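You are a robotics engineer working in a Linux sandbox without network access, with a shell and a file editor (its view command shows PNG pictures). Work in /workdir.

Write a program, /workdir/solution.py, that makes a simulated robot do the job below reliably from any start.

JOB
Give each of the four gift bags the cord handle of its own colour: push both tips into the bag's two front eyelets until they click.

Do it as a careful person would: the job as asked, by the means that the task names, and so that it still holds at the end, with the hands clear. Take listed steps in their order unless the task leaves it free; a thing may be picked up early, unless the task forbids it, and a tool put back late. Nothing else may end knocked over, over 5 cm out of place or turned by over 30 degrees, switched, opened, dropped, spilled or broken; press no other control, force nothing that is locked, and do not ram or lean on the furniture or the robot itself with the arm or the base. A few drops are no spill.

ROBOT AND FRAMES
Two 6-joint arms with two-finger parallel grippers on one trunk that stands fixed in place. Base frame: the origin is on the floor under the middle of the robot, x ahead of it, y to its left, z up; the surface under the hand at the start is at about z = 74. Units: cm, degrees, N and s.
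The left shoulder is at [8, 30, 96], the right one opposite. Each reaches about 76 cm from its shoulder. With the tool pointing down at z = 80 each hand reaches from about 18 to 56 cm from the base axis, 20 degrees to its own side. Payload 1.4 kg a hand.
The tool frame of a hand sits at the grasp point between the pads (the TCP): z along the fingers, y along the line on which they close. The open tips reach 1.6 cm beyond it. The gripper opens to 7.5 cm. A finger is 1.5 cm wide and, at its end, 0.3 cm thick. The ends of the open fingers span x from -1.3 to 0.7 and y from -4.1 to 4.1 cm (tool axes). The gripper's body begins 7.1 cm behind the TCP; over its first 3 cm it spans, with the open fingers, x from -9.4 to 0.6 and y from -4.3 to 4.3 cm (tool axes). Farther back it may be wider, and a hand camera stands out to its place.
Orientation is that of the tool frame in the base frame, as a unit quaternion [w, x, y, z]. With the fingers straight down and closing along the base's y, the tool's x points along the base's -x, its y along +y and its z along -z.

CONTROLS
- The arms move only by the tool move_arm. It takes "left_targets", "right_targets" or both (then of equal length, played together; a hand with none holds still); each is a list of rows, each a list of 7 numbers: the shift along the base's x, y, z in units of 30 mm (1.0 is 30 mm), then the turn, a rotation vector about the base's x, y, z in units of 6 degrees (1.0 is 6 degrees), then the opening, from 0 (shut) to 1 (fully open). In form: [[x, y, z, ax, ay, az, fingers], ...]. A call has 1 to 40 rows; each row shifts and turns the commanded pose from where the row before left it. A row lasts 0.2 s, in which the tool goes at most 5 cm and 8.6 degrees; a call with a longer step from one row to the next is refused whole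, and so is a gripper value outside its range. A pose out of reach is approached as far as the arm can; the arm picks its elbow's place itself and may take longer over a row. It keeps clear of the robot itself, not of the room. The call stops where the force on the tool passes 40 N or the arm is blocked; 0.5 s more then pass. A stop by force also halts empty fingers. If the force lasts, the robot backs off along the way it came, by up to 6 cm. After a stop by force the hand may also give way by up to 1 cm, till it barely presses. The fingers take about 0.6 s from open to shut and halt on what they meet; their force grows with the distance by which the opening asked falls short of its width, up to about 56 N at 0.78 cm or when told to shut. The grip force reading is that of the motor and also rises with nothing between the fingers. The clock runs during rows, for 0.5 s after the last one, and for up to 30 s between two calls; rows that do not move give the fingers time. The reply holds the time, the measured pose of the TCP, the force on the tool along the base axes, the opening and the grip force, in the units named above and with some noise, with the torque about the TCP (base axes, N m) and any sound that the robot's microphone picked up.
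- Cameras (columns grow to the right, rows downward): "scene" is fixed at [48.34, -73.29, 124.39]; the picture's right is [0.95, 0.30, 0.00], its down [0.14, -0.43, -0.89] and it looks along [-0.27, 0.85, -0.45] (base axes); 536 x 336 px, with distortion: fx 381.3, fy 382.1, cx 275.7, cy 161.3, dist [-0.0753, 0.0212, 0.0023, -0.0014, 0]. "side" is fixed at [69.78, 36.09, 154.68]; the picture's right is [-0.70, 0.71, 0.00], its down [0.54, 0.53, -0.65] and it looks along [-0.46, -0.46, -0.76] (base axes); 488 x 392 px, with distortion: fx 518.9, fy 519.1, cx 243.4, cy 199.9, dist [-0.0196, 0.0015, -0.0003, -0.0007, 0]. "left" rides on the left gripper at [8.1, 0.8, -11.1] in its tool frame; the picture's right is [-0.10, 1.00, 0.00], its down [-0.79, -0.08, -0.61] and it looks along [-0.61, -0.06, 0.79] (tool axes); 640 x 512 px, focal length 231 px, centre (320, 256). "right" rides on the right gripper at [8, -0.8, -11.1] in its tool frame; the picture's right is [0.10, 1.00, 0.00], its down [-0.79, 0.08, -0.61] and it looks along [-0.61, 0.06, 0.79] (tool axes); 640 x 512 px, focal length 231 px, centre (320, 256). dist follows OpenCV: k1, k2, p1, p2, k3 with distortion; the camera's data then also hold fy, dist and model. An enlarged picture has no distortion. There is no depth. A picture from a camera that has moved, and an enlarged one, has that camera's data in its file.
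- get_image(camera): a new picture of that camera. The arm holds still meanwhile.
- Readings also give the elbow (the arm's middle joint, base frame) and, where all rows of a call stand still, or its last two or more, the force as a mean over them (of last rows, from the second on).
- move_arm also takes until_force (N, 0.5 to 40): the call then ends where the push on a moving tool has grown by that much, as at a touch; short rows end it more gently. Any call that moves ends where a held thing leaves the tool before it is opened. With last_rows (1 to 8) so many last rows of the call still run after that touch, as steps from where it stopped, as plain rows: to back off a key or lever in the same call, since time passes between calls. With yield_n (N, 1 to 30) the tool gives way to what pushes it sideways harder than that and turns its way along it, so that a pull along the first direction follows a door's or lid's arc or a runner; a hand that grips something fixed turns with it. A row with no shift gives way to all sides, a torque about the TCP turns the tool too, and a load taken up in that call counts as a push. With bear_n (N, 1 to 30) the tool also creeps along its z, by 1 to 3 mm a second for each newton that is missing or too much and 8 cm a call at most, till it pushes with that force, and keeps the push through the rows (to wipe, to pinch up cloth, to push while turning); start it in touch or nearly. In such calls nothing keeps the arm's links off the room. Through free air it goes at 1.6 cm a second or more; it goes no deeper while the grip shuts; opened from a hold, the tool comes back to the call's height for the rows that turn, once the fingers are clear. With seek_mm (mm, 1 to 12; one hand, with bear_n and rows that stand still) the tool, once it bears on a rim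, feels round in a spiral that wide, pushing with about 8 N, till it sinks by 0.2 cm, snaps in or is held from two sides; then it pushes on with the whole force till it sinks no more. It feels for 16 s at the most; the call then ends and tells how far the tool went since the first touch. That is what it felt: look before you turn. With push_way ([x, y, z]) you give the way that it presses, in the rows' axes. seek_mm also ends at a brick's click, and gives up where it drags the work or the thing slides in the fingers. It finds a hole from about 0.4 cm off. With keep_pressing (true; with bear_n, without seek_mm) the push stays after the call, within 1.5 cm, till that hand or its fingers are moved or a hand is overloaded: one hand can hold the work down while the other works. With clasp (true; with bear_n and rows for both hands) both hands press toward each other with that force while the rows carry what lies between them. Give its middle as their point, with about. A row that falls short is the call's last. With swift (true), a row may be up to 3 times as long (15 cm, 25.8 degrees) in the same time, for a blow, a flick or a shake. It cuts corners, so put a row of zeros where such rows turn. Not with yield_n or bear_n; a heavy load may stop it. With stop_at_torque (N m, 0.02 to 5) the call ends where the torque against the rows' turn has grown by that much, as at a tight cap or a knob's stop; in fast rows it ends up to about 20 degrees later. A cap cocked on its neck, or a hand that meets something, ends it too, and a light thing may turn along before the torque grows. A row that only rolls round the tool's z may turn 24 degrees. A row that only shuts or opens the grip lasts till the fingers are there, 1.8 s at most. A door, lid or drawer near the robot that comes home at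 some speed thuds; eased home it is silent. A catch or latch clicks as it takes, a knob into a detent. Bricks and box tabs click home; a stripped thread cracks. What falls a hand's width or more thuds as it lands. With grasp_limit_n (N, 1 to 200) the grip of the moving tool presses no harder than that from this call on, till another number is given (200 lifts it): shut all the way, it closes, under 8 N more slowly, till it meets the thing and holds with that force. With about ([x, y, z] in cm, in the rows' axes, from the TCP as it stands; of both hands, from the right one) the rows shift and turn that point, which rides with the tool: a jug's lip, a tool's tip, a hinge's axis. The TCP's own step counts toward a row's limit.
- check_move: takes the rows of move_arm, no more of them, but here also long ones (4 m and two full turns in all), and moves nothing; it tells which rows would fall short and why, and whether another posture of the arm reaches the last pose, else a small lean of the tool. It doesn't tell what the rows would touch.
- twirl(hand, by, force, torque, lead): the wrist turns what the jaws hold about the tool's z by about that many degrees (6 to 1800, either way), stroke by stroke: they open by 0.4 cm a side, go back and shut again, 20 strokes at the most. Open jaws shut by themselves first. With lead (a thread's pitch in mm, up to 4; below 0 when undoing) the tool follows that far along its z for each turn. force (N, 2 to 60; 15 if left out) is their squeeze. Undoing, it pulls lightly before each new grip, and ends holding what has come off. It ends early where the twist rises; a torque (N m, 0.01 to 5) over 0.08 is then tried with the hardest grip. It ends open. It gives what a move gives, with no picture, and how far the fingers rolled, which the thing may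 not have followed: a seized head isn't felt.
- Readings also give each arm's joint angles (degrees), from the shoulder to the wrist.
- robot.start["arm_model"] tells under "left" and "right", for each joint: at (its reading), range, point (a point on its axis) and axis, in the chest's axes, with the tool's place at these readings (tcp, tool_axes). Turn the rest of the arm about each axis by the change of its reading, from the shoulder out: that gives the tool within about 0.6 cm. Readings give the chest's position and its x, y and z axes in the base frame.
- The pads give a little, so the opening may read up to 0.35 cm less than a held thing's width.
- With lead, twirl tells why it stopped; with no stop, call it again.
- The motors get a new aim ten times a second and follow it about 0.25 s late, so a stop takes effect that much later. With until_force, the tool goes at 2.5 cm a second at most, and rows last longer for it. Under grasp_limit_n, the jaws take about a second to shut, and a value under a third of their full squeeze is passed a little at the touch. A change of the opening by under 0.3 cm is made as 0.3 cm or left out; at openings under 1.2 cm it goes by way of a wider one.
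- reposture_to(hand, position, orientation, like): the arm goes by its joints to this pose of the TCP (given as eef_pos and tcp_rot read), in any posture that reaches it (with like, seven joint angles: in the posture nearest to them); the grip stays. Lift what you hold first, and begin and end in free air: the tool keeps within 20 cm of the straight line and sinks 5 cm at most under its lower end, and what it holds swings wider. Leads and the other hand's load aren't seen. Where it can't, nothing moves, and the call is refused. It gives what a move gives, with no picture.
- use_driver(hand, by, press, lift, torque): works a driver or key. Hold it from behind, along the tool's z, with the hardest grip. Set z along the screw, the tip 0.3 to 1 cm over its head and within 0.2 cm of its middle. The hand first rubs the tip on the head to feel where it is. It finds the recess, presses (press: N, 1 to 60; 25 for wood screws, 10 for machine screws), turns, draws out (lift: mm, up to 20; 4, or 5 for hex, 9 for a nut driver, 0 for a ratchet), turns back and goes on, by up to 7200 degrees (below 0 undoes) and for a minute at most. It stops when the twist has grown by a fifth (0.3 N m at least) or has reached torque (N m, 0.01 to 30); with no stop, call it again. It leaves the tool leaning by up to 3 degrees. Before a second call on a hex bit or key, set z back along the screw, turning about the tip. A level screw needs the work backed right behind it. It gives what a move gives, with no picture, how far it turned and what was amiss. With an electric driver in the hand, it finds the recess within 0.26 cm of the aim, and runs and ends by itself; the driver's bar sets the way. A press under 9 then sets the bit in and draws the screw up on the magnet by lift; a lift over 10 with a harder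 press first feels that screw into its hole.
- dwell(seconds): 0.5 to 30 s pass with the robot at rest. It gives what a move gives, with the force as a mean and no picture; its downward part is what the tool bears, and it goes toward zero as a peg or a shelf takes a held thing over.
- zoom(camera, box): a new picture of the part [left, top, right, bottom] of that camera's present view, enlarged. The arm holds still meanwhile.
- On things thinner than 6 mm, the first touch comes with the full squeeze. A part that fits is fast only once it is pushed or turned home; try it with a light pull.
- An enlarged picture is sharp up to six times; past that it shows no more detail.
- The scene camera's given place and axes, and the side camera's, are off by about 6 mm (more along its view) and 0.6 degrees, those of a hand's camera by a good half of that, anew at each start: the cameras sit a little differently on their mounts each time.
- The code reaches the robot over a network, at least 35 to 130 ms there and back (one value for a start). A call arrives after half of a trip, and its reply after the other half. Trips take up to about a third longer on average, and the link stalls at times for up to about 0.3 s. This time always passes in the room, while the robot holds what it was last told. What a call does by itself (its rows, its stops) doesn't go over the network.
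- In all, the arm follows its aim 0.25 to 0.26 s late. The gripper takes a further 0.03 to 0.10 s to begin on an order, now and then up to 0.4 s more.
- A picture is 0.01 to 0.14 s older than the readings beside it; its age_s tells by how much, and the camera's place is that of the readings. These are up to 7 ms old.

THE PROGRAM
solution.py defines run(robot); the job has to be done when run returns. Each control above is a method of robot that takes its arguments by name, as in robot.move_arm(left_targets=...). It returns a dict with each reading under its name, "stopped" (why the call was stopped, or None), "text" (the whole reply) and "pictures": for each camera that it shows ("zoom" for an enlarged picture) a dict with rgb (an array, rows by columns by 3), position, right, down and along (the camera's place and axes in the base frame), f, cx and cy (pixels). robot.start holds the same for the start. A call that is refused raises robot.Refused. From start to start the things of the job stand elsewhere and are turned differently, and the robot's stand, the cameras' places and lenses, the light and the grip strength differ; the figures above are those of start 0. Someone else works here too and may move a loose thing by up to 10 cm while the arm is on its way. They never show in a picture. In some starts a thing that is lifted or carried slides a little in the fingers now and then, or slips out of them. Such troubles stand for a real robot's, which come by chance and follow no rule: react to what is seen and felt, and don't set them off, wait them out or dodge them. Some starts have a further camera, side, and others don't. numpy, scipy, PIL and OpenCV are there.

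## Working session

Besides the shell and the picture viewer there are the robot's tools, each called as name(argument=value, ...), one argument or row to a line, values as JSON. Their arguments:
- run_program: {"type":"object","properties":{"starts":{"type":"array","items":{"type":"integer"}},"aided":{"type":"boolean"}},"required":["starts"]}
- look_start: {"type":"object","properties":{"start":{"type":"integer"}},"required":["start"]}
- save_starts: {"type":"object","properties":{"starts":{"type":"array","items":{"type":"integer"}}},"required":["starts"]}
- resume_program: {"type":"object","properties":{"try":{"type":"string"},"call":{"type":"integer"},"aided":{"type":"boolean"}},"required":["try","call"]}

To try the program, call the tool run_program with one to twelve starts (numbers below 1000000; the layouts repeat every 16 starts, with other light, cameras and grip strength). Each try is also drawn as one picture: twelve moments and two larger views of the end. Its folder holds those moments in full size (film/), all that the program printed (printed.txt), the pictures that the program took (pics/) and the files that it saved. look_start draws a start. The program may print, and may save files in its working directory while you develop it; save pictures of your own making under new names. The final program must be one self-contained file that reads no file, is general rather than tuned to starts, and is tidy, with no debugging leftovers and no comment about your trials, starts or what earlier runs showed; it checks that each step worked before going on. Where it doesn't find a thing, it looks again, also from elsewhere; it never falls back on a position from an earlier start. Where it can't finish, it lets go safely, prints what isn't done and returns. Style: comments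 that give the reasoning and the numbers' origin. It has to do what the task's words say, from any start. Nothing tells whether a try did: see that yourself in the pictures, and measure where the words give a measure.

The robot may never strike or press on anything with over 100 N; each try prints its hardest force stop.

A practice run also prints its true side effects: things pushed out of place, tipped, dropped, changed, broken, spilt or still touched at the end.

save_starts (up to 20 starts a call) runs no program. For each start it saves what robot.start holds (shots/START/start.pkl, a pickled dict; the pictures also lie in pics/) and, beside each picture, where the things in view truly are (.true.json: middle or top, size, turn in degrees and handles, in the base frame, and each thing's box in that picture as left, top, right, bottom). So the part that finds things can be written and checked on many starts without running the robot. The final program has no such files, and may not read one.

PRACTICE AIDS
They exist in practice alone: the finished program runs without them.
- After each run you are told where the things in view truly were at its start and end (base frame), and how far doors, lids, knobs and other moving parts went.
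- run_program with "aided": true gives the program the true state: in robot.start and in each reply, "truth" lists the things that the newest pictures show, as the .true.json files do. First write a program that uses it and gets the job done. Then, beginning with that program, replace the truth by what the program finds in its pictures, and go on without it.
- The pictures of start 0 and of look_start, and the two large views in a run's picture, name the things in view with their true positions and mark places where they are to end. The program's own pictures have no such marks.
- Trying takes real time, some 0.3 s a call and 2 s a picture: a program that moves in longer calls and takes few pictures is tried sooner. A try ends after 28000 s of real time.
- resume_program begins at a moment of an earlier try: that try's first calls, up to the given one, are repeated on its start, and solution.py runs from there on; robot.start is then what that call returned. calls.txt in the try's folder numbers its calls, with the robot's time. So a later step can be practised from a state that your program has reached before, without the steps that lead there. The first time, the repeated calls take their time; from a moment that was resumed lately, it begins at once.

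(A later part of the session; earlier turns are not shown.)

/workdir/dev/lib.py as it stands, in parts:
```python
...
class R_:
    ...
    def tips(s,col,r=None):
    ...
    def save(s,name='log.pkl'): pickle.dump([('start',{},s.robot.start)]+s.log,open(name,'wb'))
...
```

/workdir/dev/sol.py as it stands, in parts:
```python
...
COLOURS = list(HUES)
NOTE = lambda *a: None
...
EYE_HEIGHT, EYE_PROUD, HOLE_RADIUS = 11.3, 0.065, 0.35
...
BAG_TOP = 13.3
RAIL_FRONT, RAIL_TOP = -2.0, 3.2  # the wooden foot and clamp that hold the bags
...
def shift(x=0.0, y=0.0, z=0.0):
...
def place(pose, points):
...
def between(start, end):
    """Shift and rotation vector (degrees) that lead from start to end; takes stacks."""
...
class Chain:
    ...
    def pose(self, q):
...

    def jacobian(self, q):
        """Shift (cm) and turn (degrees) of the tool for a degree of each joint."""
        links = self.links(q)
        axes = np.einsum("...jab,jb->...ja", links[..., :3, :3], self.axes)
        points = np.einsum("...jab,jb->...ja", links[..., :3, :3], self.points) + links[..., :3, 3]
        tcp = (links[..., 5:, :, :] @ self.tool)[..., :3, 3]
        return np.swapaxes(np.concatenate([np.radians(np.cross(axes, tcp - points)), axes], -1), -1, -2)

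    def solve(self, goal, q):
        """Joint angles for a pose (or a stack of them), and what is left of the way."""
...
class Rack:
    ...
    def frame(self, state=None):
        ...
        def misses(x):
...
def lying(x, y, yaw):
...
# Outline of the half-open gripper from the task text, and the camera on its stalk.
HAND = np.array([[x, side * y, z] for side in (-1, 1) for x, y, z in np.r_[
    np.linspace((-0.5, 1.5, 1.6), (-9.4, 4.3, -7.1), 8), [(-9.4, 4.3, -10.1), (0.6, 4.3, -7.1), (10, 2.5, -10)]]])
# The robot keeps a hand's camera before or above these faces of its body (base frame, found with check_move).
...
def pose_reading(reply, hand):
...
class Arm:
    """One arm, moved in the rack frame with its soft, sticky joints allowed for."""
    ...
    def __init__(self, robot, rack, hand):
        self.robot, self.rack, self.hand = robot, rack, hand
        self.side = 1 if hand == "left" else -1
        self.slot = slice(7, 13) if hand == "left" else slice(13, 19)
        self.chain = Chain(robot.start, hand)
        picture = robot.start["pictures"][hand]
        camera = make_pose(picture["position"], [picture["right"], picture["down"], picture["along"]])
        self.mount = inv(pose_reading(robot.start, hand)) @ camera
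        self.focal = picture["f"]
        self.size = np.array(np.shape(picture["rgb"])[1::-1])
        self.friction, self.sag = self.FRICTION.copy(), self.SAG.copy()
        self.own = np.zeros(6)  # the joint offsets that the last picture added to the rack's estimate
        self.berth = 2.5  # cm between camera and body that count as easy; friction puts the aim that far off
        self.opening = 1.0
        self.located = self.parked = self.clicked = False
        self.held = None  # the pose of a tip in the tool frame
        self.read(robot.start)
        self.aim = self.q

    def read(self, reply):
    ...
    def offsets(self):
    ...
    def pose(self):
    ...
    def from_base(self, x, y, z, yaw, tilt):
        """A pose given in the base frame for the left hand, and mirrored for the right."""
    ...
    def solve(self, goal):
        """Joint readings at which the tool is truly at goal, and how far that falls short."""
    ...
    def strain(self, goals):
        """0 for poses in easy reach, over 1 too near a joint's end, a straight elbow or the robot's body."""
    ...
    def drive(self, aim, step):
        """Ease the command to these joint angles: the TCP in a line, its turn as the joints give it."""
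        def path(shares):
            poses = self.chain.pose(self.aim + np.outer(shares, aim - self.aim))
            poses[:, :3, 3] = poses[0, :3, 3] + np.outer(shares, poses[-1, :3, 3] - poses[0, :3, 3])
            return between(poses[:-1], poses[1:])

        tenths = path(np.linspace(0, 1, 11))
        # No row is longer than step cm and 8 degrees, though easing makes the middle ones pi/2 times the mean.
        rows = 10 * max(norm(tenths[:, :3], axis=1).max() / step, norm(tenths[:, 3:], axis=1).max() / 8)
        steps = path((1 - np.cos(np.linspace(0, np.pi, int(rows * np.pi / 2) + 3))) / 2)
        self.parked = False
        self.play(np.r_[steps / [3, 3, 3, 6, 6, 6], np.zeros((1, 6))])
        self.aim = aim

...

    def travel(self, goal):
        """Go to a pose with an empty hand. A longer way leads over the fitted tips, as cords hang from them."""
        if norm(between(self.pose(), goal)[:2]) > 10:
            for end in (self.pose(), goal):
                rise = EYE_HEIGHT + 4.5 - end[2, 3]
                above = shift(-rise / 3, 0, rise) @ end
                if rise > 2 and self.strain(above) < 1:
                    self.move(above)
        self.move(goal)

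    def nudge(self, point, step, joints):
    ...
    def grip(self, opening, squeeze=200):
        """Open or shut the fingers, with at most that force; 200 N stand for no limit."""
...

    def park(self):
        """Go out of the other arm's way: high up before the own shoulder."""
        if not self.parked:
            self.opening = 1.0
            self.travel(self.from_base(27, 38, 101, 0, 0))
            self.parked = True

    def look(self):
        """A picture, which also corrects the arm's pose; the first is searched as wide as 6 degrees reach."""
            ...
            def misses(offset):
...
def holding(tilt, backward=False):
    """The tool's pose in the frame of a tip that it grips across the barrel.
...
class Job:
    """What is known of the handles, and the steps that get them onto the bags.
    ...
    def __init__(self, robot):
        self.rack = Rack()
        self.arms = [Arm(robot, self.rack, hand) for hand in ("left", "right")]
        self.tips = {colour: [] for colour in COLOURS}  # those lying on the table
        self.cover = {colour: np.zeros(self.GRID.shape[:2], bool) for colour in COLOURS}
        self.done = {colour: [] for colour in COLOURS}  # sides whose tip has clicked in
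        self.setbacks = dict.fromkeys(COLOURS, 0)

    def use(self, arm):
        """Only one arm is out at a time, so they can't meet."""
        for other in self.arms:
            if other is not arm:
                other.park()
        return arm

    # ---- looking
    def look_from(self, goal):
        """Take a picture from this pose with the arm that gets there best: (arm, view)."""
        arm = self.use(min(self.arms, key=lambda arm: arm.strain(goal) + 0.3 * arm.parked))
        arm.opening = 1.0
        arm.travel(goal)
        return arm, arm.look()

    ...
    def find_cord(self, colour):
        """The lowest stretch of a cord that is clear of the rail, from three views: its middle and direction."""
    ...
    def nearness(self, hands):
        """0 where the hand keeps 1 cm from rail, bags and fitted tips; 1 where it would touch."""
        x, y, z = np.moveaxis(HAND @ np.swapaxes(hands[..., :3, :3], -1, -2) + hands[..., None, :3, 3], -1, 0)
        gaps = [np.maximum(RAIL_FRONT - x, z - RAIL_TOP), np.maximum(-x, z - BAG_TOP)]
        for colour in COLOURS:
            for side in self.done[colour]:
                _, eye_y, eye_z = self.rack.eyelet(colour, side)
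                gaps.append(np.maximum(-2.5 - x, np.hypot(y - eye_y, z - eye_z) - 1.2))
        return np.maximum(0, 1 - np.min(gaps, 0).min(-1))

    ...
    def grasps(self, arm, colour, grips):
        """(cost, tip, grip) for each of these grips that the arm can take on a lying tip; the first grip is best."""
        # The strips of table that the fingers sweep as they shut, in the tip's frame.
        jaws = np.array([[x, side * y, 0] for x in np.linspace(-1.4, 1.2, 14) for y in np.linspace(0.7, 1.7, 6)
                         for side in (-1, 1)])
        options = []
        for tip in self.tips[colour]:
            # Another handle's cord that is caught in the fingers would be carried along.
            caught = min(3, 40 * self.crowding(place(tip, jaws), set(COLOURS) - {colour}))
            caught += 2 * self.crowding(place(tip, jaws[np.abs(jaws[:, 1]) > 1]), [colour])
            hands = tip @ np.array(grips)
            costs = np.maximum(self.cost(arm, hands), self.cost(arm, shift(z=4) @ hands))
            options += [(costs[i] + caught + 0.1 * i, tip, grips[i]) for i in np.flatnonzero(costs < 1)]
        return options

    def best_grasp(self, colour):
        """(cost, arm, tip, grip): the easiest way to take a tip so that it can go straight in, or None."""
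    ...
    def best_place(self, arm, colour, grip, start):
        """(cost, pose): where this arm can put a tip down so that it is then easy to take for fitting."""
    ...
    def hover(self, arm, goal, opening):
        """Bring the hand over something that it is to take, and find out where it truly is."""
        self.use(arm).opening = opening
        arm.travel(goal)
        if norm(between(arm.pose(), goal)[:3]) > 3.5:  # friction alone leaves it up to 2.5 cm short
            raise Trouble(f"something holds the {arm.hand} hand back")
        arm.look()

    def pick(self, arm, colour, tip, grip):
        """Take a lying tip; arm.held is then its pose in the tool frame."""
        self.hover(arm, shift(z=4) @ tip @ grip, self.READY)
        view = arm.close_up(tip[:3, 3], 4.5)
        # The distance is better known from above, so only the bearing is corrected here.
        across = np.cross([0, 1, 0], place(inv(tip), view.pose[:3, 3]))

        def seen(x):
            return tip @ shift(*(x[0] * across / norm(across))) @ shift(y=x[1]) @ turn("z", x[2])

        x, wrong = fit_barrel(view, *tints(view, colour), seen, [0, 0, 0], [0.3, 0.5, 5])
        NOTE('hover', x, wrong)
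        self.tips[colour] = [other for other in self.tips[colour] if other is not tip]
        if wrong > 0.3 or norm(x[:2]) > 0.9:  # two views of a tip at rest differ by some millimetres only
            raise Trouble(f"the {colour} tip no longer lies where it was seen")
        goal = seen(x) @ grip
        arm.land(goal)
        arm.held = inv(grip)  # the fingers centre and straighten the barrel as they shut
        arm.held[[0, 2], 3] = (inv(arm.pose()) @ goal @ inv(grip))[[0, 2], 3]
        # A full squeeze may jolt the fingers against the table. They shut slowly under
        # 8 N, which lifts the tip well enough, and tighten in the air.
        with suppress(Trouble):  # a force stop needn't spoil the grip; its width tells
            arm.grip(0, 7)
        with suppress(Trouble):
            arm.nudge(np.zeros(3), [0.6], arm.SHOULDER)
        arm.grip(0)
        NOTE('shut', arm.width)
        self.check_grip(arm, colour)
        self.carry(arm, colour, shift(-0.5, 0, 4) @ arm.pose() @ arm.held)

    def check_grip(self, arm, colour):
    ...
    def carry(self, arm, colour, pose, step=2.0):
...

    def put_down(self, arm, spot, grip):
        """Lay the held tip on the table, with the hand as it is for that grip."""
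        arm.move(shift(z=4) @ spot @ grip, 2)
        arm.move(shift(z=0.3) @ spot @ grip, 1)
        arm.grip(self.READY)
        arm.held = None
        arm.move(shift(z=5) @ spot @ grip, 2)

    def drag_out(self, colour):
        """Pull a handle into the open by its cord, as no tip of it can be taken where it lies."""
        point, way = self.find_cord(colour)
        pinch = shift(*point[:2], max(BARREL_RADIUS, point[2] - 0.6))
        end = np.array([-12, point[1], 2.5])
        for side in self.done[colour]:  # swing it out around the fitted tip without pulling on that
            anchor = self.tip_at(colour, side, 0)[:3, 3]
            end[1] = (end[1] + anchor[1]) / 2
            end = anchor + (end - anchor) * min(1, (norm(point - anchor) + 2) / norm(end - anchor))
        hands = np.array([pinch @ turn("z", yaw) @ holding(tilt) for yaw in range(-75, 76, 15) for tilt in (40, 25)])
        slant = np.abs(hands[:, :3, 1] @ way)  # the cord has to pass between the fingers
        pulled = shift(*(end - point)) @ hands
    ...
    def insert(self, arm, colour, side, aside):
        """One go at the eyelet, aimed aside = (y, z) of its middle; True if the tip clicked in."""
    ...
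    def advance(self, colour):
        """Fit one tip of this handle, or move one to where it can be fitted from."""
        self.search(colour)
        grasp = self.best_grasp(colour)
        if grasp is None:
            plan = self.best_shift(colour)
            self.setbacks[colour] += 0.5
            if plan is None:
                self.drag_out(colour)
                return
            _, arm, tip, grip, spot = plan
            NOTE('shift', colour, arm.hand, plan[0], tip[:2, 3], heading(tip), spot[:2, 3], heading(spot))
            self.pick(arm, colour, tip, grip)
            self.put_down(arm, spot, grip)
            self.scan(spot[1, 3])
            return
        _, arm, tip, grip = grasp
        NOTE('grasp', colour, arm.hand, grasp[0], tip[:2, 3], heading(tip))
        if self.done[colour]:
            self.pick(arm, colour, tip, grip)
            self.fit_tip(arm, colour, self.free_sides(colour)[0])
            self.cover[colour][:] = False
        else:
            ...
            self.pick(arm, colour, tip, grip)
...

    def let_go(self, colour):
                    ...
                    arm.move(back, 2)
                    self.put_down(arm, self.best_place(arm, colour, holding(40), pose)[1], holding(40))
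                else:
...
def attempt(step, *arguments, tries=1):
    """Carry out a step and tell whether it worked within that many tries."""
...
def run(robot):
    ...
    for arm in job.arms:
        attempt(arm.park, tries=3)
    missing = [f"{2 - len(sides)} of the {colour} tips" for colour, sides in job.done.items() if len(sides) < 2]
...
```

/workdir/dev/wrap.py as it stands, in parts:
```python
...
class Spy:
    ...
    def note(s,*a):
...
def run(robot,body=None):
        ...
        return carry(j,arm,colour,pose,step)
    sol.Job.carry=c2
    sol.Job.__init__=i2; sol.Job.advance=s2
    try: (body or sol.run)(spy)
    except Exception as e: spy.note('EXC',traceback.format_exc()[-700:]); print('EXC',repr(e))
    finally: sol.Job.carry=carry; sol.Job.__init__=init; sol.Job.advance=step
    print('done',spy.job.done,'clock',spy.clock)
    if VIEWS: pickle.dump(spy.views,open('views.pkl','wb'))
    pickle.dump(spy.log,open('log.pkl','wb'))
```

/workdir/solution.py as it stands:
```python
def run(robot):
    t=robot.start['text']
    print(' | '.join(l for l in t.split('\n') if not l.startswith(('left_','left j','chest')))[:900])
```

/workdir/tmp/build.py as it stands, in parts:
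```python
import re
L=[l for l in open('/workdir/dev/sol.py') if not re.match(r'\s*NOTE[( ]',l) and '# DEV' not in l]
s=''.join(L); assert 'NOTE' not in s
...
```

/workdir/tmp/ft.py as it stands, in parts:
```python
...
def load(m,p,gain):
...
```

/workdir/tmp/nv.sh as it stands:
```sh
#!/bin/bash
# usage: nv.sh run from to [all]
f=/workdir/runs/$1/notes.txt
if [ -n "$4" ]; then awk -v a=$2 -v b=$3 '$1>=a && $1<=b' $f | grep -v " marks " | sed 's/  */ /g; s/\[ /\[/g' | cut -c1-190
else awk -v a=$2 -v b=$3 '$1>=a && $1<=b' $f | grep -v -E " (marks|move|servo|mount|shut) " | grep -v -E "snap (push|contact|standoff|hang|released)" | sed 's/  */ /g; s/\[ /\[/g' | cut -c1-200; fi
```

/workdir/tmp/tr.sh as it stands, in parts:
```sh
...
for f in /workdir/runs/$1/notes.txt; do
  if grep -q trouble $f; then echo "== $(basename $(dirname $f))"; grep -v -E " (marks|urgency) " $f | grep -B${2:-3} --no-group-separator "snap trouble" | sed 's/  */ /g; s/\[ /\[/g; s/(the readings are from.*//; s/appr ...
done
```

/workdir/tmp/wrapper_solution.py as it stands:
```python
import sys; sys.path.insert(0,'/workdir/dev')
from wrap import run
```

```bash
cd /workdir && cp tmp/final_038.py solution.py && python3 - <<'E'
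s=open('dev/sol.py').read()
def rep(a,b):
    global s
    assert s.count(a)==1,(s.count(a),a)
    s=s.replace(a,b)
rep('''    def jacobian(self, q):
''','''    def line(self, start, end, shares):
        """Poses on the way between two sets of joint angles: the TCP in a line, its turn as the joints give it."""
        poses = self.pose(start + np.outer(shares, end - start))
        poses[:, :3, 3] = poses[0, :3, 3] + np.outer(shares, poses[-1, :3, 3] - poses[0, :3, 3])
        return poses

    def jacobian(self, q):
''')
rep('''        """Ease the command to these joint angles: the TCP in a line, its turn as the joints give it."""
        def path(shares):
            poses = self.chain.pose(self.aim + np.outer(shares, aim - self.aim))
            poses[:, :3, 3] = poses[0, :3, 3] + np.outer(shares, poses[-1, :3, 3] - poses[0, :3, 3])
''','''        """Ease the command to these joint angles."""
        def path(shares):
            poses = self.chain.line(self.aim, aim, shares)
''')
rep("for side in (-1, 1) for x, y, z in np.r_[\n","for side in (-1, 0, 1) for x, y, z in np.r_[\n")
rep('''    def travel(self, goal):
        """Go to a pose with an empty hand. A longer way leads over the fitted tips, as cords hang from them."""
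        if norm(between(self.pose(), goal)[:2]) > 10:
            for end in (self.pose(), goal):
                rise = EYE_HEIGHT + 4.5 - end[2, 3]
                above = shift(-rise / 3, 0, rise) @ end
                if rise > 2 and self.strain(above) < 1:
                    self.move(above)
        self.move(goal)
''','''    def way(self, goal):
        """Poses that the tool would pass in a move to goal."""
        ends = np.array([self.q, self.solve(goal)[0]]) + self.offsets()
        return inv(self.rack.frame()) @ self.chain.line(*ends, np.linspace(0, 1, 31))
''')
rep('''    def park(self):
        """Go out of the other arm's way: high up before the own shoulder."""
        if not self.parked:
            self.opening = 1.0
            self.travel(self.from_base(27, 38, 101, 0, 0))
            self.parked = True

''','')
rep('''    def use(self, arm):
        """Only one arm is out at a time, so they can't meet."""
        for other in self.arms:
            if other is not arm:
                other.park()
        return arm
''','''    # ---- getting about

    def steer(self, arm, goal, step=4.0):
        """Move to goal. A hand that would brush the bags or a fitted tip in passing goes round, farther back."""
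        way = arm.way(goal)
        ends, least = way[[0, -1]], max(0.3, *self.nearness(way[[0, -1]]))
        for back in range(7):  # a cord that is fitted at one end has about 6 cm to spare
            if self.nearness(shift(-back) @ way).max() <= least or arm.strain(shift(-back - 1) @ ends).max() > 1:
                break
        if back:
            NOTE('round', back, self.nearness(way).max(), self.nearness(shift(-back) @ way).max())
            for end in ends:
                arm.move(shift(-back) @ end, step)
        arm.move(goal, step)

    def travel(self, arm, goal, opening=1.0):
        """Take an empty hand to a pose. A longer way leads over the fitted tips, as cords hang from them."""
        arm.opening = opening
        if norm(between(arm.pose(), goal)[:2]) > 10:
            for end in (arm.pose(), goal):
                rise = EYE_HEIGHT + 4.5 - end[2, 3]
                above = shift(-rise / 3, 0, rise) @ end
                if rise > 2 and arm.strain(above) < 1:
                    self.steer(arm, above)
        self.steer(arm, goal)

    def park(self, arm):
        """Take an arm out of the other's way: high up before its own shoulder."""
        if not arm.parked:
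            self.travel(arm, arm.from_base(27, 38, 101, 0, 0))
            arm.parked = True

    def use(self, arm):
        """Only one arm is out at a time, so they can't meet."""
        for other in self.arms:
            if other is not arm:
                self.park(other)
        return arm
''')
rep('''        arm.opening = 1.0
        arm.travel(goal)
''','''        self.travel(arm, goal)
''')
rep('''        self.use(arm).opening = opening
        arm.travel(goal)
''','''        self.travel(self.use(arm), goal, opening)
''')
rep("attempt(arm.park, tries=3)","attempt(job.park, arm, tries=3)")
rep('''        self.held = None  # the pose of a tip in the tool frame
''','''        self.held = None  # the pose of a tip in the tool frame
        self.taken = None  # the grip with which that tip was taken from the table
''')
rep('''        arm.held = inv(grip)  # the fingers''','''        arm.taken, arm.held = grip, inv(grip)  # the fingers''')
rep('''    def put_down(self, arm, spot, grip):
        """Lay the held tip on the table, with the hand as it is for that grip."""
        arm.move(shift(z=4) @ spot @ grip, 2)
        arm.move(shift(z=0.3) @ spot @ grip, 1)
        arm.grip(self.READY)
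        arm.held = None
        arm.move(shift(z=5) @ spot @ grip, 2)
''','''    def put_down(self, arm, spot):
        """Lay the held tip on the table, with the hand tilted as when it took it."""
        hand = spot @ arm.taken
        self.steer(arm, shift(z=4) @ hand, 2)
        arm.move(shift(z=0.3) @ hand, 1)
        arm.grip(self.READY)
        arm.held = None
        arm.move(shift(z=4) @ hand, 2)
''')
rep("self.put_down(arm, spot, grip)","self.put_down(arm, spot)")
rep("self.put_down(arm, self.best_place(arm, colour, holding(40), pose)[1], holding(40))","self.put_down(arm, self.best_place(arm, colour, arm.taken, pose)[1])")
open('dev/sol.py','w').write(s)

w=open('dev/wrap.py').read()
w=w.replace("    sol.Job.carry=c2\n","""    sol.Job.carry=c2
    move=sol.Arm.move
    def m2(arm,goal,step=4.0,push=None):
        import traceback as tb
        names=[f.name for f in tb.extract_stack()[-6:-1] if f.name not in ('c2','s2')]
        if arm.located and push is None and not {'insert','fit_tip'}&set(names):
            near=spy.job.nearness(arm.way(goal))
            if near.max()>0.7: spy.note('near',names[-3:],near[[0,-1]],float(near.max()),arm.pose()[:3,3],goal[:3,3])
        return move(arm,goal,step,push)
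    sol.Arm.move=m2
""").replace("finally: sol.Job.carry=carry;","finally: sol.Arm.move=move; sol.Job.carry=carry;")
open('dev/wrap.py','w').write(w)
E
grep -n "arm.travel\|\.park()" dev/sol.py; echo 'VIEWS=False; DROP=0.12' > dev/opts.py; cp tmp/wrapper_solution.py solution.py; python3 -c "import sys;sys.path.insert(0,'dev');import wrap"
```

```text
(no output)
```

run_program(
  starts=[775476,85446,635311,61803],
  aided=true,
)

```text
start 775476: the program ran to its end; ended at 814 s after 536 calls; force stops 0; side effects: none; picture: runs/043_start775476/film.png
truly, at the start (base frame, cm): red cord handle middle [32.4, -3.3, 74.3]; red handle tip middle [38.0, 0.8, 74.6], turned -74.0 degrees; red handle tip middle [39.3, -4.0, 74.6], turned -74.0 degrees; yellow cord handle middle [41.1, 24.5, 74.3]; yellow handle tip middle [47.9, 23.3, 74.6], turned -120.0 degrees; yellow handle tip middle [45.4, 19.0, 74.6], turned -120.0 degrees; blue cord handle middle [35.9, -18.4, 74.3]; blue handle tip middle [42.8, -17.9, 74.6], turned -107.0 degrees; blue handle tip middle [41.3, -22.7, 74.6], turned -107.0 degrees; green cord handle middle [41.5, 2.2, 74.3]; green handle tip middle [46.3, 2.4, 74.6], turned -80.0 degrees; green handle tip middle [47.2, -2.5, 74.6], turned -80.0 degrees; feed plate middle [52.5, 36.5, 75.3], turned 0.0 degrees; bridge middle [44.5, 44.2, 74.6], turned -90.0 degrees
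truly, at the end (base frame, cm): red cord handle middle [47.9, 20.0, 81.3]; red handle tip middle [51.3, 17.4, 85.3], turned 90.0 degrees; red handle tip middle [51.3, 22.4, 85.3], turned -90.0 degrees; yellow cord handle middle [48.1, 7.5, 81.2]; yellow handle tip middle [51.3, 9.8, 85.3], turned 89.0 degrees; yellow handle tip middle [51.3, 4.8, 85.3], turned -89.0 degrees; blue cord handle middle [48.0, -5.1, 81.1]; blue handle tip middle [51.2, -7.8, 85.2], turned 91.0 degrees; blue handle tip middle [51.3, -2.8, 85.3], turned -90.0 degrees; green cord handle middle [48.3, -18.3, 77.8]; green handle tip middle [51.3, -20.4, 85.3], turned -90.0 degrees; green handle tip middle [44.9, -13.7, 74.6], turned 109.0 degrees; bridge middle [44.5, 44.2, 74.6], turned -90.0 degrees; bridge middle [44.5, 49.8, 74.6], turned -90.0 degrees; bearing block middle [42.3, 56.8, 75.3], turned -90.0 degrees; feed plate middle [52.5, 36.5, 75.3], turned 0.0 degrees
Setback: the right hand doesn't hold the green tip.
Setback: the right hand doesn't hold the blue tip.
Setback: the left hand doesn't hold the yellow tip.
Setback: the left hand doesn't hold the yellow tip.
Setback: the right hand doesn't hold the green tip.
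Setback: the right arm didn't get through its move.
Setback: the right arm didn't get through its move.
Setback: the right arm didn't get through its move.
Setback: the right arm didn't get through its move.
Setback: the right arm didn't get through its move.
Setback: the right arm didn't get through its move.
Setback: the right arm didn't get through its move.
Not fitted: 1 of the green tips.
done {'red': [1, 0], 'yellow': [1, 0], 'green': [0], 'blue': [1, 0]} clock 813.5

start 85446: the program ran to its end; ended at 987 s after 659 calls; force stops 0; side effects: none; picture: runs/043_start85446/film.png
truly, at the start (base frame, cm): red cord handle middle [31.4, 2.2, 74.3]; red handle tip middle [38.0, 4.1, 74.6], turned -95.0 degrees; red handle tip middle [37.6, -0.9, 74.6], turned -95.0 degrees; yellow cord handle middle [24.9, 23.2, 73.6]; yellow handle tip middle [30.6, 26.6, 74.6], turned -82.0 degrees; yellow handle tip middle [31.3, 21.7, 74.6], turned -82.0 degrees; blue cord handle middle [27.9, -16.3, 74.3]; blue handle tip middle [33.1, -11.8, 74.6], turned -71.0 degrees; blue handle tip middle [34.8, -16.5, 74.6], turned -71.0 degrees; green cord handle middle [36.0, 13.8, 74.3]; green handle tip middle [42.9, 13.5, 74.6], turned -114.0 degrees; green handle tip middle [40.9, 8.9, 74.6], turned -114.0 degrees; feed plate middle [47.5, 41.5, 75.3], turned 0.0 degrees; bridge middle [39.5, 49.2, 74.6], turned -90.0 degrees
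truly, at the end (base frame, cm): red cord handle middle [43.1, 25.5, 81.3]; red handle tip middle [46.3, 27.4, 85.3], turned 90.0 degrees; red handle tip middle [46.3, 22.4, 85.3], turned 101.0 degrees; yellow cord handle middle [42.9, 12.5, 81.4]; yellow handle tip middle [46.2, 9.8, 85.3], turned 90.0 degrees; yellow handle tip middle [46.3, 14.8, 85.3], turned 90.0 degrees; blue cord handle middle [42.9, -0.5, 81.3]; blue handle tip middle [46.3, -2.8, 85.3], turned 89.0 degrees; blue handle tip middle [46.3, 2.2, 85.3], turned 88.0 degrees; green cord handle middle [42.9, -13.2, 81.2]; green handle tip middle [46.3, -15.4, 85.3], turned -90.0 degrees; green handle tip middle [46.3, -10.4, 85.3], turned 92.0 degrees; bridge middle [39.5, 49.2, 74.6], turned -90.0 degrees; feed plate middle [47.5, 41.5, 75.3], turned 0.0 degrees; bridge middle [39.5, 54.8, 74.6], turned -90.0 degrees; bearing block middle [37.3, 61.8, 75.3], turned -90.0 degrees
Setback: the right hand doesn't hold the green tip.
Setback: the left hand doesn't hold the red tip.
Setback: the right hand doesn't hold the blue tip.
Setback: the red tip doesn't sit well in the fingers.
Setback: the left hand doesn't hold the yellow tip.
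Setback: the left hand doesn't hold the yellow tip.
Setback: the left hand doesn't hold the red tip.
Setback: the left hand doesn't hold the blue tip.
Setback: the right hand doesn't hold the green tip.
All four handles are fitted.
done {'red': [1, 0], 'yellow': [0, 1], 'green': [0, 1], 'blue': [1, 0]} clock 987.0

start 635311: the program ran to its end; ended at 839 s after 551 calls; force stops 0; side effects: none; picture: runs/043_start635311/film.png
truly, at the start (base frame, cm): red cord handle middle [37.7, 0.0, 74.3]; red handle tip middle [44.4, 1.5, 74.6], turned -98.0 degrees; red handle tip middle [43.7, -3.4, 74.6], turned -98.0 degrees; yellow cord handle middle [29.6, 20.4, 73.4]; yellow handle tip middle [36.1, 20.6, 74.6], turned -109.0 degrees; yellow handle tip middle [34.4, 15.9, 74.6], turned -109.0 degrees; blue cord handle middle [33.0, -19.3, 74.3]; blue handle tip middle [38.9, -15.7, 74.6], turned -80.0 degrees; blue handle tip middle [39.8, -20.6, 74.6], turned -80.0 degrees; green cord handle middle [38.5, 7.9, 74.3]; green handle tip middle [44.4, 11.6, 74.6], turned -80.0 degrees; green handle tip middle [45.3, 6.7, 74.6], turned -80.0 degrees
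truly, at the end (base frame, cm): red cord handle middle [48.3, 20.2, 81.2]; red handle tip middle [51.3, 17.4, 85.3], turned -90.0 degrees; red handle tip middle [51.3, 22.4, 85.3], turned -90.0 degrees; yellow cord handle middle [47.9, 7.2, 81.3]; yellow handle tip middle [51.3, 4.8, 85.3], turned -90.0 degrees; yellow handle tip middle [51.3, 9.8, 85.3], turned 90.0 degrees; blue cord handle middle [48.0, -5.3, 81.2]; blue handle tip middle [51.3, -7.8, 85.3], turned -90.0 degrees; blue handle tip middle [51.3, -2.8, 85.3], turned -90.0 degrees; green cord handle middle [48.1, -17.4, 81.2]; green handle tip middle [51.3, -15.4, 85.3], turned -90.0 degrees; green handle tip middle [51.3, -20.4, 85.3], turned -90.0 degrees; bridge middle [44.5, 44.2, 74.6], turned -90.0 degrees; bridge middle [44.5, 49.8, 74.6], turned -90.0 degrees; bearing block middle [42.3, 56.8, 75.3], turned -90.0 degrees; feed plate middle [52.5, 36.5, 75.3], turned 0.0 degrees
Setback: the left hand doesn't hold the red tip.
Setback: the right hand doesn't hold the green tip.
Setback: the left hand doesn't hold the yellow tip.
Setback: the right hand doesn't hold the blue tip.
Setback: the right hand doesn't hold the green tip.
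Setback: the left hand doesn't hold the red tip.
All four handles are fitted.
done {'red': [1, 0], 'yellow': [0, 1], 'green': [1, 0], 'blue': [1, 0]} clock 838.6

start 61803: the program ran to its end; ended at 957 s after 650 calls; force stops 0; side effects: none; picture: runs/043_start61803/film.png
truly, at the start (base frame, cm): red cord handle middle [35.3, -3.8, 74.3]; red handle tip middle [40.7, 0.5, 74.6], turned -72.0 degrees; red handle tip middle [42.2, -4.2, 74.6], turned -72.0 degrees; yellow cord handle middle [30.6, 9.1, 74.0]; yellow handle tip middle [36.7, 12.1, 74.6], turned -86.0 degrees; yellow handle tip middle [37.1, 7.1, 74.6], turned -86.0 degrees; blue cord handle middle [35.6, -16.5, 74.3]; blue handle tip middle [42.5, -17.5, 74.6], turned -119.0 degrees; blue handle tip middle [40.0, -21.9, 74.6], turned -119.0 degrees; green cord handle middle [37.8, 8.5, 74.3]; green handle tip middle [42.9, 13.3, 74.6], turned -76.0 degrees; green handle tip middle [44.1, 8.5, 74.6], turned -76.0 degrees; feed plate middle [52.5, 36.5, 75.3], turned 0.0 degrees; bridge middle [44.5, 44.2, 74.6], turned -90.0 degrees
truly, at the end (base frame, cm): red cord handle middle [48.2, 20.6, 81.2]; red handle tip middle [51.3, 22.4, 85.3], turned 90.0 degrees; red handle tip middle [51.3, 17.4, 85.3], turned 93.0 degrees; yellow cord handle middle [46.0, 8.7, 77.7]; yellow handle tip middle [48.4, 5.8, 75.0], turned 124.0 degrees; yellow handle tip middle [51.3, 9.8, 85.2], turned -93.0 degrees; blue cord handle middle [48.0, -5.5, 81.2]; blue handle tip middle [51.2, -2.8, 85.2], turned 89.0 degrees; blue handle tip middle [51.0, -7.8, 85.3], turned -92.0 degrees; green cord handle middle [47.8, -18.2, 81.3]; green handle tip middle [51.2, -15.4,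 85.3], turned 99.0 degrees; green handle tip middle [51.2, -20.4, 85.3], turned -90.0 degrees; bridge middle [44.5, 44.2, 74.6], turned -90.0 degrees; feed plate middle [52.5, 36.5, 75.3], turned 0.0 degrees; side cheek middle [60.0, 45.0, 78.1], turned -90.0 degrees
Setback: the right hand doesn't hold the blue tip.
Setback: the left hand doesn't hold the red tip.
Setback: the left hand doesn't hold the blue tip.
Setback: the right hand doesn't hold the green tip.
Setback: the left hand doesn't hold the yellow tip.
Setback: the yellow tip no longer lies where it was seen.
Setback: the yellow tip no longer lies where it was seen.
Setback: the left arm didn't get through its move.
Setback: the yellow tip no longer lies where it was seen.
Setback: the yellow tip no longer lies where it was seen.
Setback: the yellow tip no longer lies where it was seen.
Setback: the yellow tip no longer lies where it was seen.
Setback: the yellow tip no longer lies where it was seen.
Setback: the yellow tip no longer lies where it was seen.
Setback: the left arm didn't get through its move.
Setback: the left arm didn't get through its move.
Setback: the left arm didn't get through its move.
Not fitted: 1 of the yellow tips.
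done {'red': [1, 0], 'yellow': [1], 'green': [0, 1], 'blue': [0, 1]} clock 957.0
```

```bash
cd /workdir && f(){ sed 's/  */ /g; s/\[ /\[/g; s/approached as far as the arm can//' | cut -c1-175; }; echo 775476; grep -E " (>>|shift|drag|grasp|round|near) |DROP|trouble" runs/043_start775476/notes.txt | grep -v heard | tail -24 | head -14 | f; echo 61803;  grep -E " (>>|shift|drag|grasp|round|near|hover|cord) |DROP|trouble" runs/043_start61803/notes.txt | grep -v heard | tail -42 | head -22 | f
```

```text
775476
422 grasp green right 0.02 [-8.2 -13.78] -39.58
441 snap DROP green [-3.75 -16.52 12.36] | [-0.7 -21.4 11.3] 0 90 | [-7.1 -14.7 0.6] 199 90
443 snap trouble the right hand doesn't hold the green tip | [-0.7 -21.4 11.3] 0 90 | [-7.1 -14.7 0.6] 199 90
448 shift green right 2.15 [-6.54 -14.51] -160.9 [-8. -25.9] 90.0
452 >> ['stopped in row 5 (right hand): the arm was blocked (hand on something outside); the commanded pose is now the measured one'] stopped in row 5 (right hand): the arm wa
453 snap trouble the right arm didn't get through its move | [-0.7 -21.4 11.3] 0 90 | [-7.1 -14.7 0.6] 199 90
458 shift green right 2.18 [-6.51 -14.46] -160.82 [-8. -25.9] 90.0
466 >> ['stopped in row 8 (right hand): the arm was blocked (hand on something outside); the commanded pose is now the measured one'] stopped in row 8 (right hand): the arm wa
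467 snap trouble the right arm didn't get through its move | [-0.7 -21.4 11.3] 0 90 | [-7.1 -14.7 0.6] 199 90
472 shift green right 2.13 [-6.54 -14.49] -160.91 [-8. -25.9] 90.0
476 >> ['stopped in row 5 (right hand): the arm was blocked (hand on something outside); the commanded pose is now the measured one'] stopped in row 5 (right hand): the arm wa
477 snap trouble the right arm didn't get through its move | [-0.7 -21.4 11.3] 0 90 | [-7.1 -14.7 0.6] 199 90
482 shift green right 2.2 [-6.48 -14.48] -160.91 [-8. -25.9] 90.0
486 >> ['stopped in row 5 (right hand): the arm was blocked (hand on something outside); the commanded pose is now the measured one'] stopped in row 5 (right hand): the arm wa
61803
481 snap trouble the yellow tip no longer lies where it was seen | [-3.2 4.4 1. ] 202 112 | [-0.7 8.8 11.3] -2 92
488 grasp red left 0.0 [-11.85 17.86] -0.51
492 hover [-0.14 0.1 1.94] 0.07
528 grasp red left 0.0 [-8.66 14.37] 34.85
531 hover [-0.06 0.03 -0.33] 0.04
555 grasp yellow left 0.42 [-3.35 4.12] 5.54
559 hover [0.95 -0.44 12.64] 0.11
560 snap trouble the yellow tip no longer lies where it was seen | [-3.2 4.4 1. ] 202 112 | [-0.7 8.8 11.3] -2 92
565 grasp yellow left 0.84 [-3.14 4.15] 14.67
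568 hover [0.84 -0.47 10.49] 0.13
569 snap trouble the yellow tip no longer lies where it was seen | [-3.2 4.4 1. ] 202 112 | [-0.7 8.8 11.3] -2 92
574 grasp yellow left 0.78 [-3.21 4.22] 14.5
577 hover [0.93 -0.61 16.72] 0.16
578 snap trouble the yellow tip no longer lies where it was seen | [-3.2 4.4 1. ] 202 112 | [-0.7 8.8 11.3] -2 92
583 grasp yellow left 0.72 [-3.25 4.26] 14.28
586 hover [0.95 -0.7 15.05] 0.14
587 snap trouble the yellow tip no longer lies where it was seen | [-3.2 4.4 1. ] 202 112 | [-0.7 8.8 11.3] -2 92
592 grasp yellow left 0.68 [-3.3 4.23] 14.39
595 hover [0.94 -0.69 11.69] 0.15
596 snap trouble the yellow tip no longer lies where it was seen | [-3.2 4.4 1. ] 202 112 | [-0.7 8.8 11.3] -2 92
601 grasp yellow left 1.07 [-2.9 4.47] 14.04
604 hover [0.86 -0.01 57.74] 0.16
```

```bash
cd /workdir && f(){ sed 's/  */ /g; s/\[ /\[/g; s/approached as far as the arm can//' | cut -c1-150; }; tmp/nv.sh 043_start775476 448 452 all | grep -v urgency| f; grep -E " (>>|shift|drag|round|near|cord) |DROP" runs/043_start61803/notes.txt | grep -v heard | f | tail -16; echo; grep -h -E " (round|near) " runs/043_start{775476,85446,635311}/notes.txt | f | head; cat > tmp/pics.py <<'E'
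import glob,os,sys; sys.path.insert(0,'/workdir/tmp')
from mont import mont
d='/workdir/runs/'+sys.argv[1]
L=[l.split() for l in open(d+'/calls.txt') if 'move_arm' not in l]
P=[p for p in sorted(glob.glob(d+'/pics/*.png')) if not os.path.basename(p).startswith('000')]
M={int(l[0]):p for l,p in zip(L,P)}
print(' '.join(M[min(M,key=lambda k:abs(k-int(n)))] for n in sys.argv[2:]))
E
python3 tmp/mont.py tmp/m.png 3 0.6 $(python3 tmp/pics.py 043_start775476 450 451 453) $(python3 tmp/pics.py 043_start61803 564 567 568)
```

```text
448 cand green [-6.54 -14.51 199.1 ] 0.02 1.0
448 scan -16.41 True r: y: g:(-6.5 -14.5 -161) b:
448 shift green right 2.15 [-6.54 -14.51] -160.9 [-8. -25.9] 90.0
449 move right [-7.13 -14.71 5.6 ] [0.04 0.06 0.11 0.04 -0.18 0.43] [0.05 -0.14 -0.02 -0.03 -0.13 -0.36] [-0.81 1. 1. -1. -1. -1. ] [-0.7 -0.8 1.6]
451 hover [0.05 -0.02 0.19] 0.03
452 >> ['stopped in row 5 (right hand): the arm was blocked (hand on something outside); the commanded pose is now the measured one'] stopped in row 5
396 shift blue left 0.74 [-9.31 -1.21] -175.29 [-10. -0.47] 90.0
451 shift red left 0.79 [-7.37 18.16] -115.79 [-12. 18.16] 0.0
465 round 1 0.97 0.15
604 near ['advance', 'pick', 'land'] [0.37 2.2 ] 2.2 [-4.02 4.78 5.55] [-2.07 2.72 3.77]
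605 near ['advance', 'pick', 'land'] [0.8 2.12] 2.12 [-3.67 1.51 5.07] [-2.07 2.72 2.77]
606 near ['advance', 'pick', 'land'] [0.73 2.12] 2.12 [-3.66 1.6 4.88] [-2.07 2.72 2.77]
607 >> ['stopped in row 6 (left hand): the arm was blocked (hand on something outside); the commanded pose is now the measured one'] stopped in row 6 
609 near ['work', 'attempt', 'let_go'] [0.7 0. ] 0.77 [-3.86 1.35 5.06] [-7. 1.38 6. ]
616 near ['advance', 'pick', 'land'] [0.12 1.45] 1.49 [-4.86 5.68 3.25] [-3.48 3.23 3.51]
617 near ['advance', 'pick', 'land'] [0.53 1.62] 1.62 [-4.57 3.35 2.91] [-3.48 3.23 2.51]
618 near ['advance', 'pick', 'land'] [0.79 1.62] 1.62 [-4.32 3.29 2.84] [-3.48 3.23 2.51]
619 >> ['stopped in row 8 (left hand): the arm was blocked (hand on something outside); the commanded pose is now the measured one'] stopped in row 8 
628 near ['advance', 'pick', 'land'] [1.01 1.33] 1.33 [-3.4 4.89 4.5 ] [-3.54 3.52 3.59]
629 near ['advance', 'pick', 'land'] [1.48 1.33] 1.54 [-3.36 4.82 3.48] [-3.54 3.52 2.59]
630 >> ['stopped in row 10 (left hand): the arm was blocked (hand on something outside); the commanded pose is now the measured one'] stopped in row 1
632 near ['work', 'attempt', 'let_go'] [1.39 0. ] 1.39 [-3.22 4.78 3.54] [-7. 4.77 6. ]

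376 round 3 1.52 0.0
280 round 2 0.68 0.0
499 near ['advance', 'put_down', 'steer'] [0. 0.] 0.7 [-6.86 14.58 6.25] [-8. 24.84 5.49]
```

View /workdir/tmp/m.png

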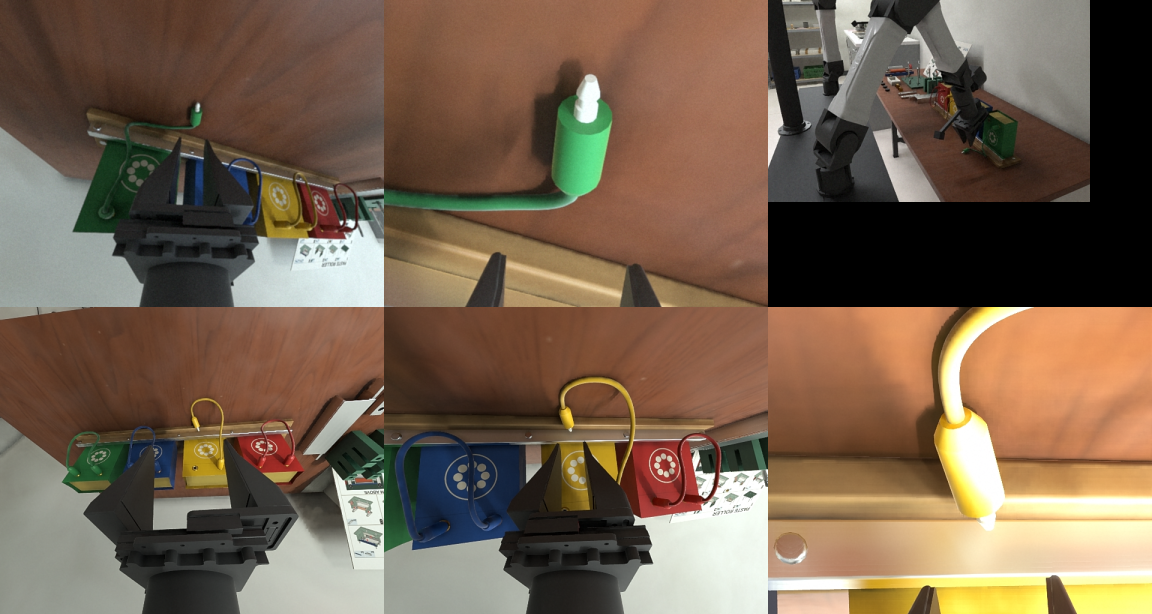

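```bash
cd /workdir && python3 - <<'E'
import pickle,sys,numpy as np; sys.path.insert(0,'dev'); import sol
np.set_printoptions(precision=1,suppress=True,linewidth=200)
log=pickle.load(open('runs/043_start775476/log.pkl','rb'))
for n in (449,452,466,476):
    r=log[n-1][2]; P=sol.shift(-52,-1,-74)@sol.pose_reading(r,'right')
    print(n,P[:3,3],'z axis',P[:3,2]*10,'tilt %.0f'%np.degrees(np.arccos(-P[2,2])),r['right_wrist_force'],r['right_wrist_torque'])
    print('   ',*sol.place(P,[[-9.4,s*4.3,z] for s in (-1,1) for z in (-7.1,-10.1)]))
r=log[451][2]; print([l for l in r['text'].split('\n') if 'stopped' in l][0][:400])
print(np.array(log[451][1]['right_targets'])[:,:3].sum(0)*3,len(log[451][1]['right_targets']))
E
python3 - <<'E'
from PIL import Image
import subprocess
p=subprocess.check_output('python3 /workdir/tmp/pics.py 043_start775476 453',shell=True,text=True).strip()
Image.open(p).crop((250,100,420,270)).resize((600,600),Image.BICUBIC).save('/workdir/tmp/m.png')
E
```

```text
449 [ -7.1 -14.6   5.8] z axis [ 4.1  1.8 -9. ] tilt 26 [-0.7, -0.8, 1.6] [-0.04, 0.01, -0.05]
    [ -0.6 -17.7  16. ] [ -1.9 -18.2  18.7] [-3.2 -9.5 16.5] [ -4.4 -10.   19.2]
452 [ -6.9 -14.4   4.7] z axis [ 4.3  1.8 -8.8] tilt 28 [-4.8, -0.8, 4.8] [-0.03, -0.95, -0.14]
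    [ -0.6 -17.4  15.1] [ -1.9 -18.   17.8] [-3.2 -9.2 15.5] [-4.5 -9.8 18.2]
466 [ -7.1 -13.8   2.8] z axis [ 4.1  2.2 -8.8] tilt 28 [-3.4, -2.6, 6.1] [0.65, -0.69, 0.08]
    [ -0.6 -17.   13.1] [ -1.8 -17.7  15.7] [-3.4 -8.9 13.8] [-4.6 -9.6 16.4]
476 [ -6.2 -14.6   4.8] z axis [ 4.6  1.6 -8.8] tilt 29 [-4.5, 0.0, 4.6] [-0.06, -0.86, -0.14]
    [ -0.3 -17.5  15.4] [ -1.7 -18.   18.1] [-2.8 -9.3 15.6] [-4.2 -9.7 18.3]
stopped in row 5 (right hand): the arm was blocked (hand on something outside); the commanded pose is now the measured one
[-0.1  0.7 -2.5] 5
```

View /workdir/tmp/m.png

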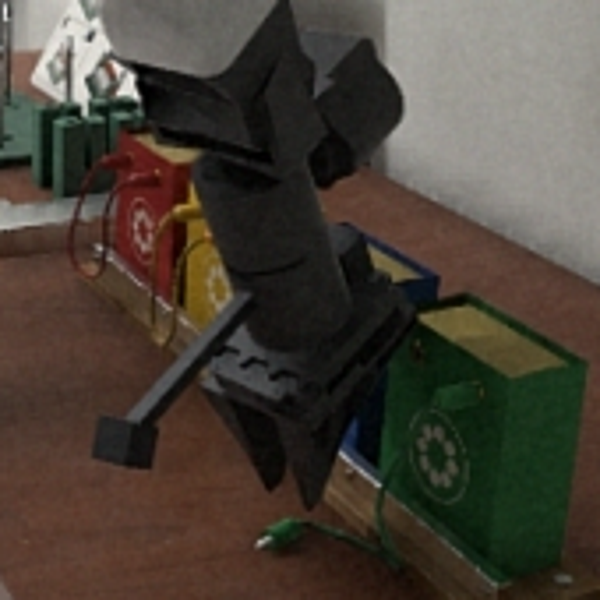

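```bash
cd /workdir && python3 - <<'E'
import glob,re,numpy as np
Y=[]
for f in glob.glob('runs/0[34]*/notes.txt')+glob.glob('runs/02[3-9]*/notes.txt'):
    for l in open(f):
        if ' hover [' in l: Y.append([float(x) for x in l.split('[')[1].split(']')[0].split()])
Y=np.abs(Y); print(len(Y),np.percentile(Y[:,2],[50,90,95,98]).round(1),np.sort(Y[Y[:,2]>4,2]).round(0))
s=open('dev/sol.py').read()
open('tmp/sol_043.py','w').write(s)
def rep(a,b):
    global s
    assert s.count(a)==1,(s.count(a),a)
    s=s.replace(a,b)
rep('''        gaps = [np.maximum(RAIL_FRONT - x, z - RAIL_TOP), np.maximum(-x, z - BAG_TOP)]
''','''        # The gripper's body passes the bags 12 cm from the TCP, where 3 degrees of error make 0.6 cm.
        gaps = [np.maximum(RAIL_FRONT - x, z - RAIL_TOP), np.maximum(-x, z - BAG_TOP - 1) - 0.6]
''')
rep('''        self.setbacks = dict.fromkeys(COLOURS, 0)
''','''        self.misses = {colour: [] for colour in COLOURS}  # (tip, grip) of failed picks since the handle last moved
        self.setbacks = dict.fromkeys(COLOURS, 0)
''')
rep('''            options += [(costs[i] + caught''','''            # A grip that failed isn't tried again, and a tip that was missed twice may be leaning on something.
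            failed = [tip @ grip for old, grip in self.misses[colour] if norm(old[:3, 3] - tip[:3, 3]) < 1.5]
            for hand in failed:
                costs += (len(failed) > 1) | (norm(between(hands, hand)[:, 3:], axis=1) < 8)
            options += [(costs[i] + caught''')
rep('''        self.hover(arm, shift(z=4) @ tip @ grip, self.READY)
''','''        self.misses[colour].append((tip, grip))  # until the tip is in the fingers
        self.hover(arm, shift(z=4) @ tip @ grip, self.READY)
''')
rep('''        if wrong > 0.3 or norm(x[:2]) > 0.9:  # two views of a tip at rest differ by some millimetres only
''','''        # Two views of a tip that lies flat and still differ by some millimetres and degrees only.
        if wrong > 0.3 or norm(x[:2]) > 0.9 or abs(x[2]) > 10:
''')
rep('''        self.check_grip(arm, colour)
        self.carry(arm, colour, shift(-0.5, 0, 4)''','''        self.check_grip(arm, colour)
        self.misses[colour] = []
        self.carry(arm, colour, shift(-0.5, 0, 4)''')
rep('''        point, way = self.find_cord(colour)
''','''        self.misses[colour] = []
        point, way = self.find_cord(colour)
''')
open('dev/sol.py','w').write(s)
E
cat > tmp/plan16.py <<'E'
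import sys,pickle,numpy as np; sys.path[:0]=['/workdir/dev','/workdir/tmp']
import sol, sol_038 as old
LAY=pickle.load(open('/workdir/tmp/lay.pkl','rb'))
class R: start=pickle.load(open('/workdir/shots/0/start.pkl','rb'))
print(LAY[0][2]['red'])
for n,(fx,cy,T) in sorted(LAY.items()):
    out=[]
    for m in (old,sol):
        j=m.Job(R); j.rack.state[:7]=[fx,74,0,cy+18.9,cy+6.3,cy-18.9,cy-6.3]; o=[]
        for c in m.COLOURS:
            j.tips[c]=[m.lying(x-fx,y-cy,a)@m.shift(-0.5) for y,x,a in T[c]]
            g=j.best_grasp(c); o.append(None if g is None else (round(float(g[0]),2),g[1].hand[0],round(float(np.degrees(np.arcsin(g[3][0,2]))))))
        out.append(o)
    if out[0]!=out[1]: print(n,[(a,b) for a,b in zip(*out) if a!=b])
E
python3 tmp/plan16.py
```

```text
533 [0.3 1.6 3.7 9. ] [ 4.  4.  5.  5.  5.  6.  6.  6.  7.  7.  8.  8.  8.  9.  9.  9. 10. 10.
 11. 12. 13. 15. 15. 17. 36. 58.]
[(-13.7, 37.3, 14.0), (-8.9, 36.1, 14.0)]
```

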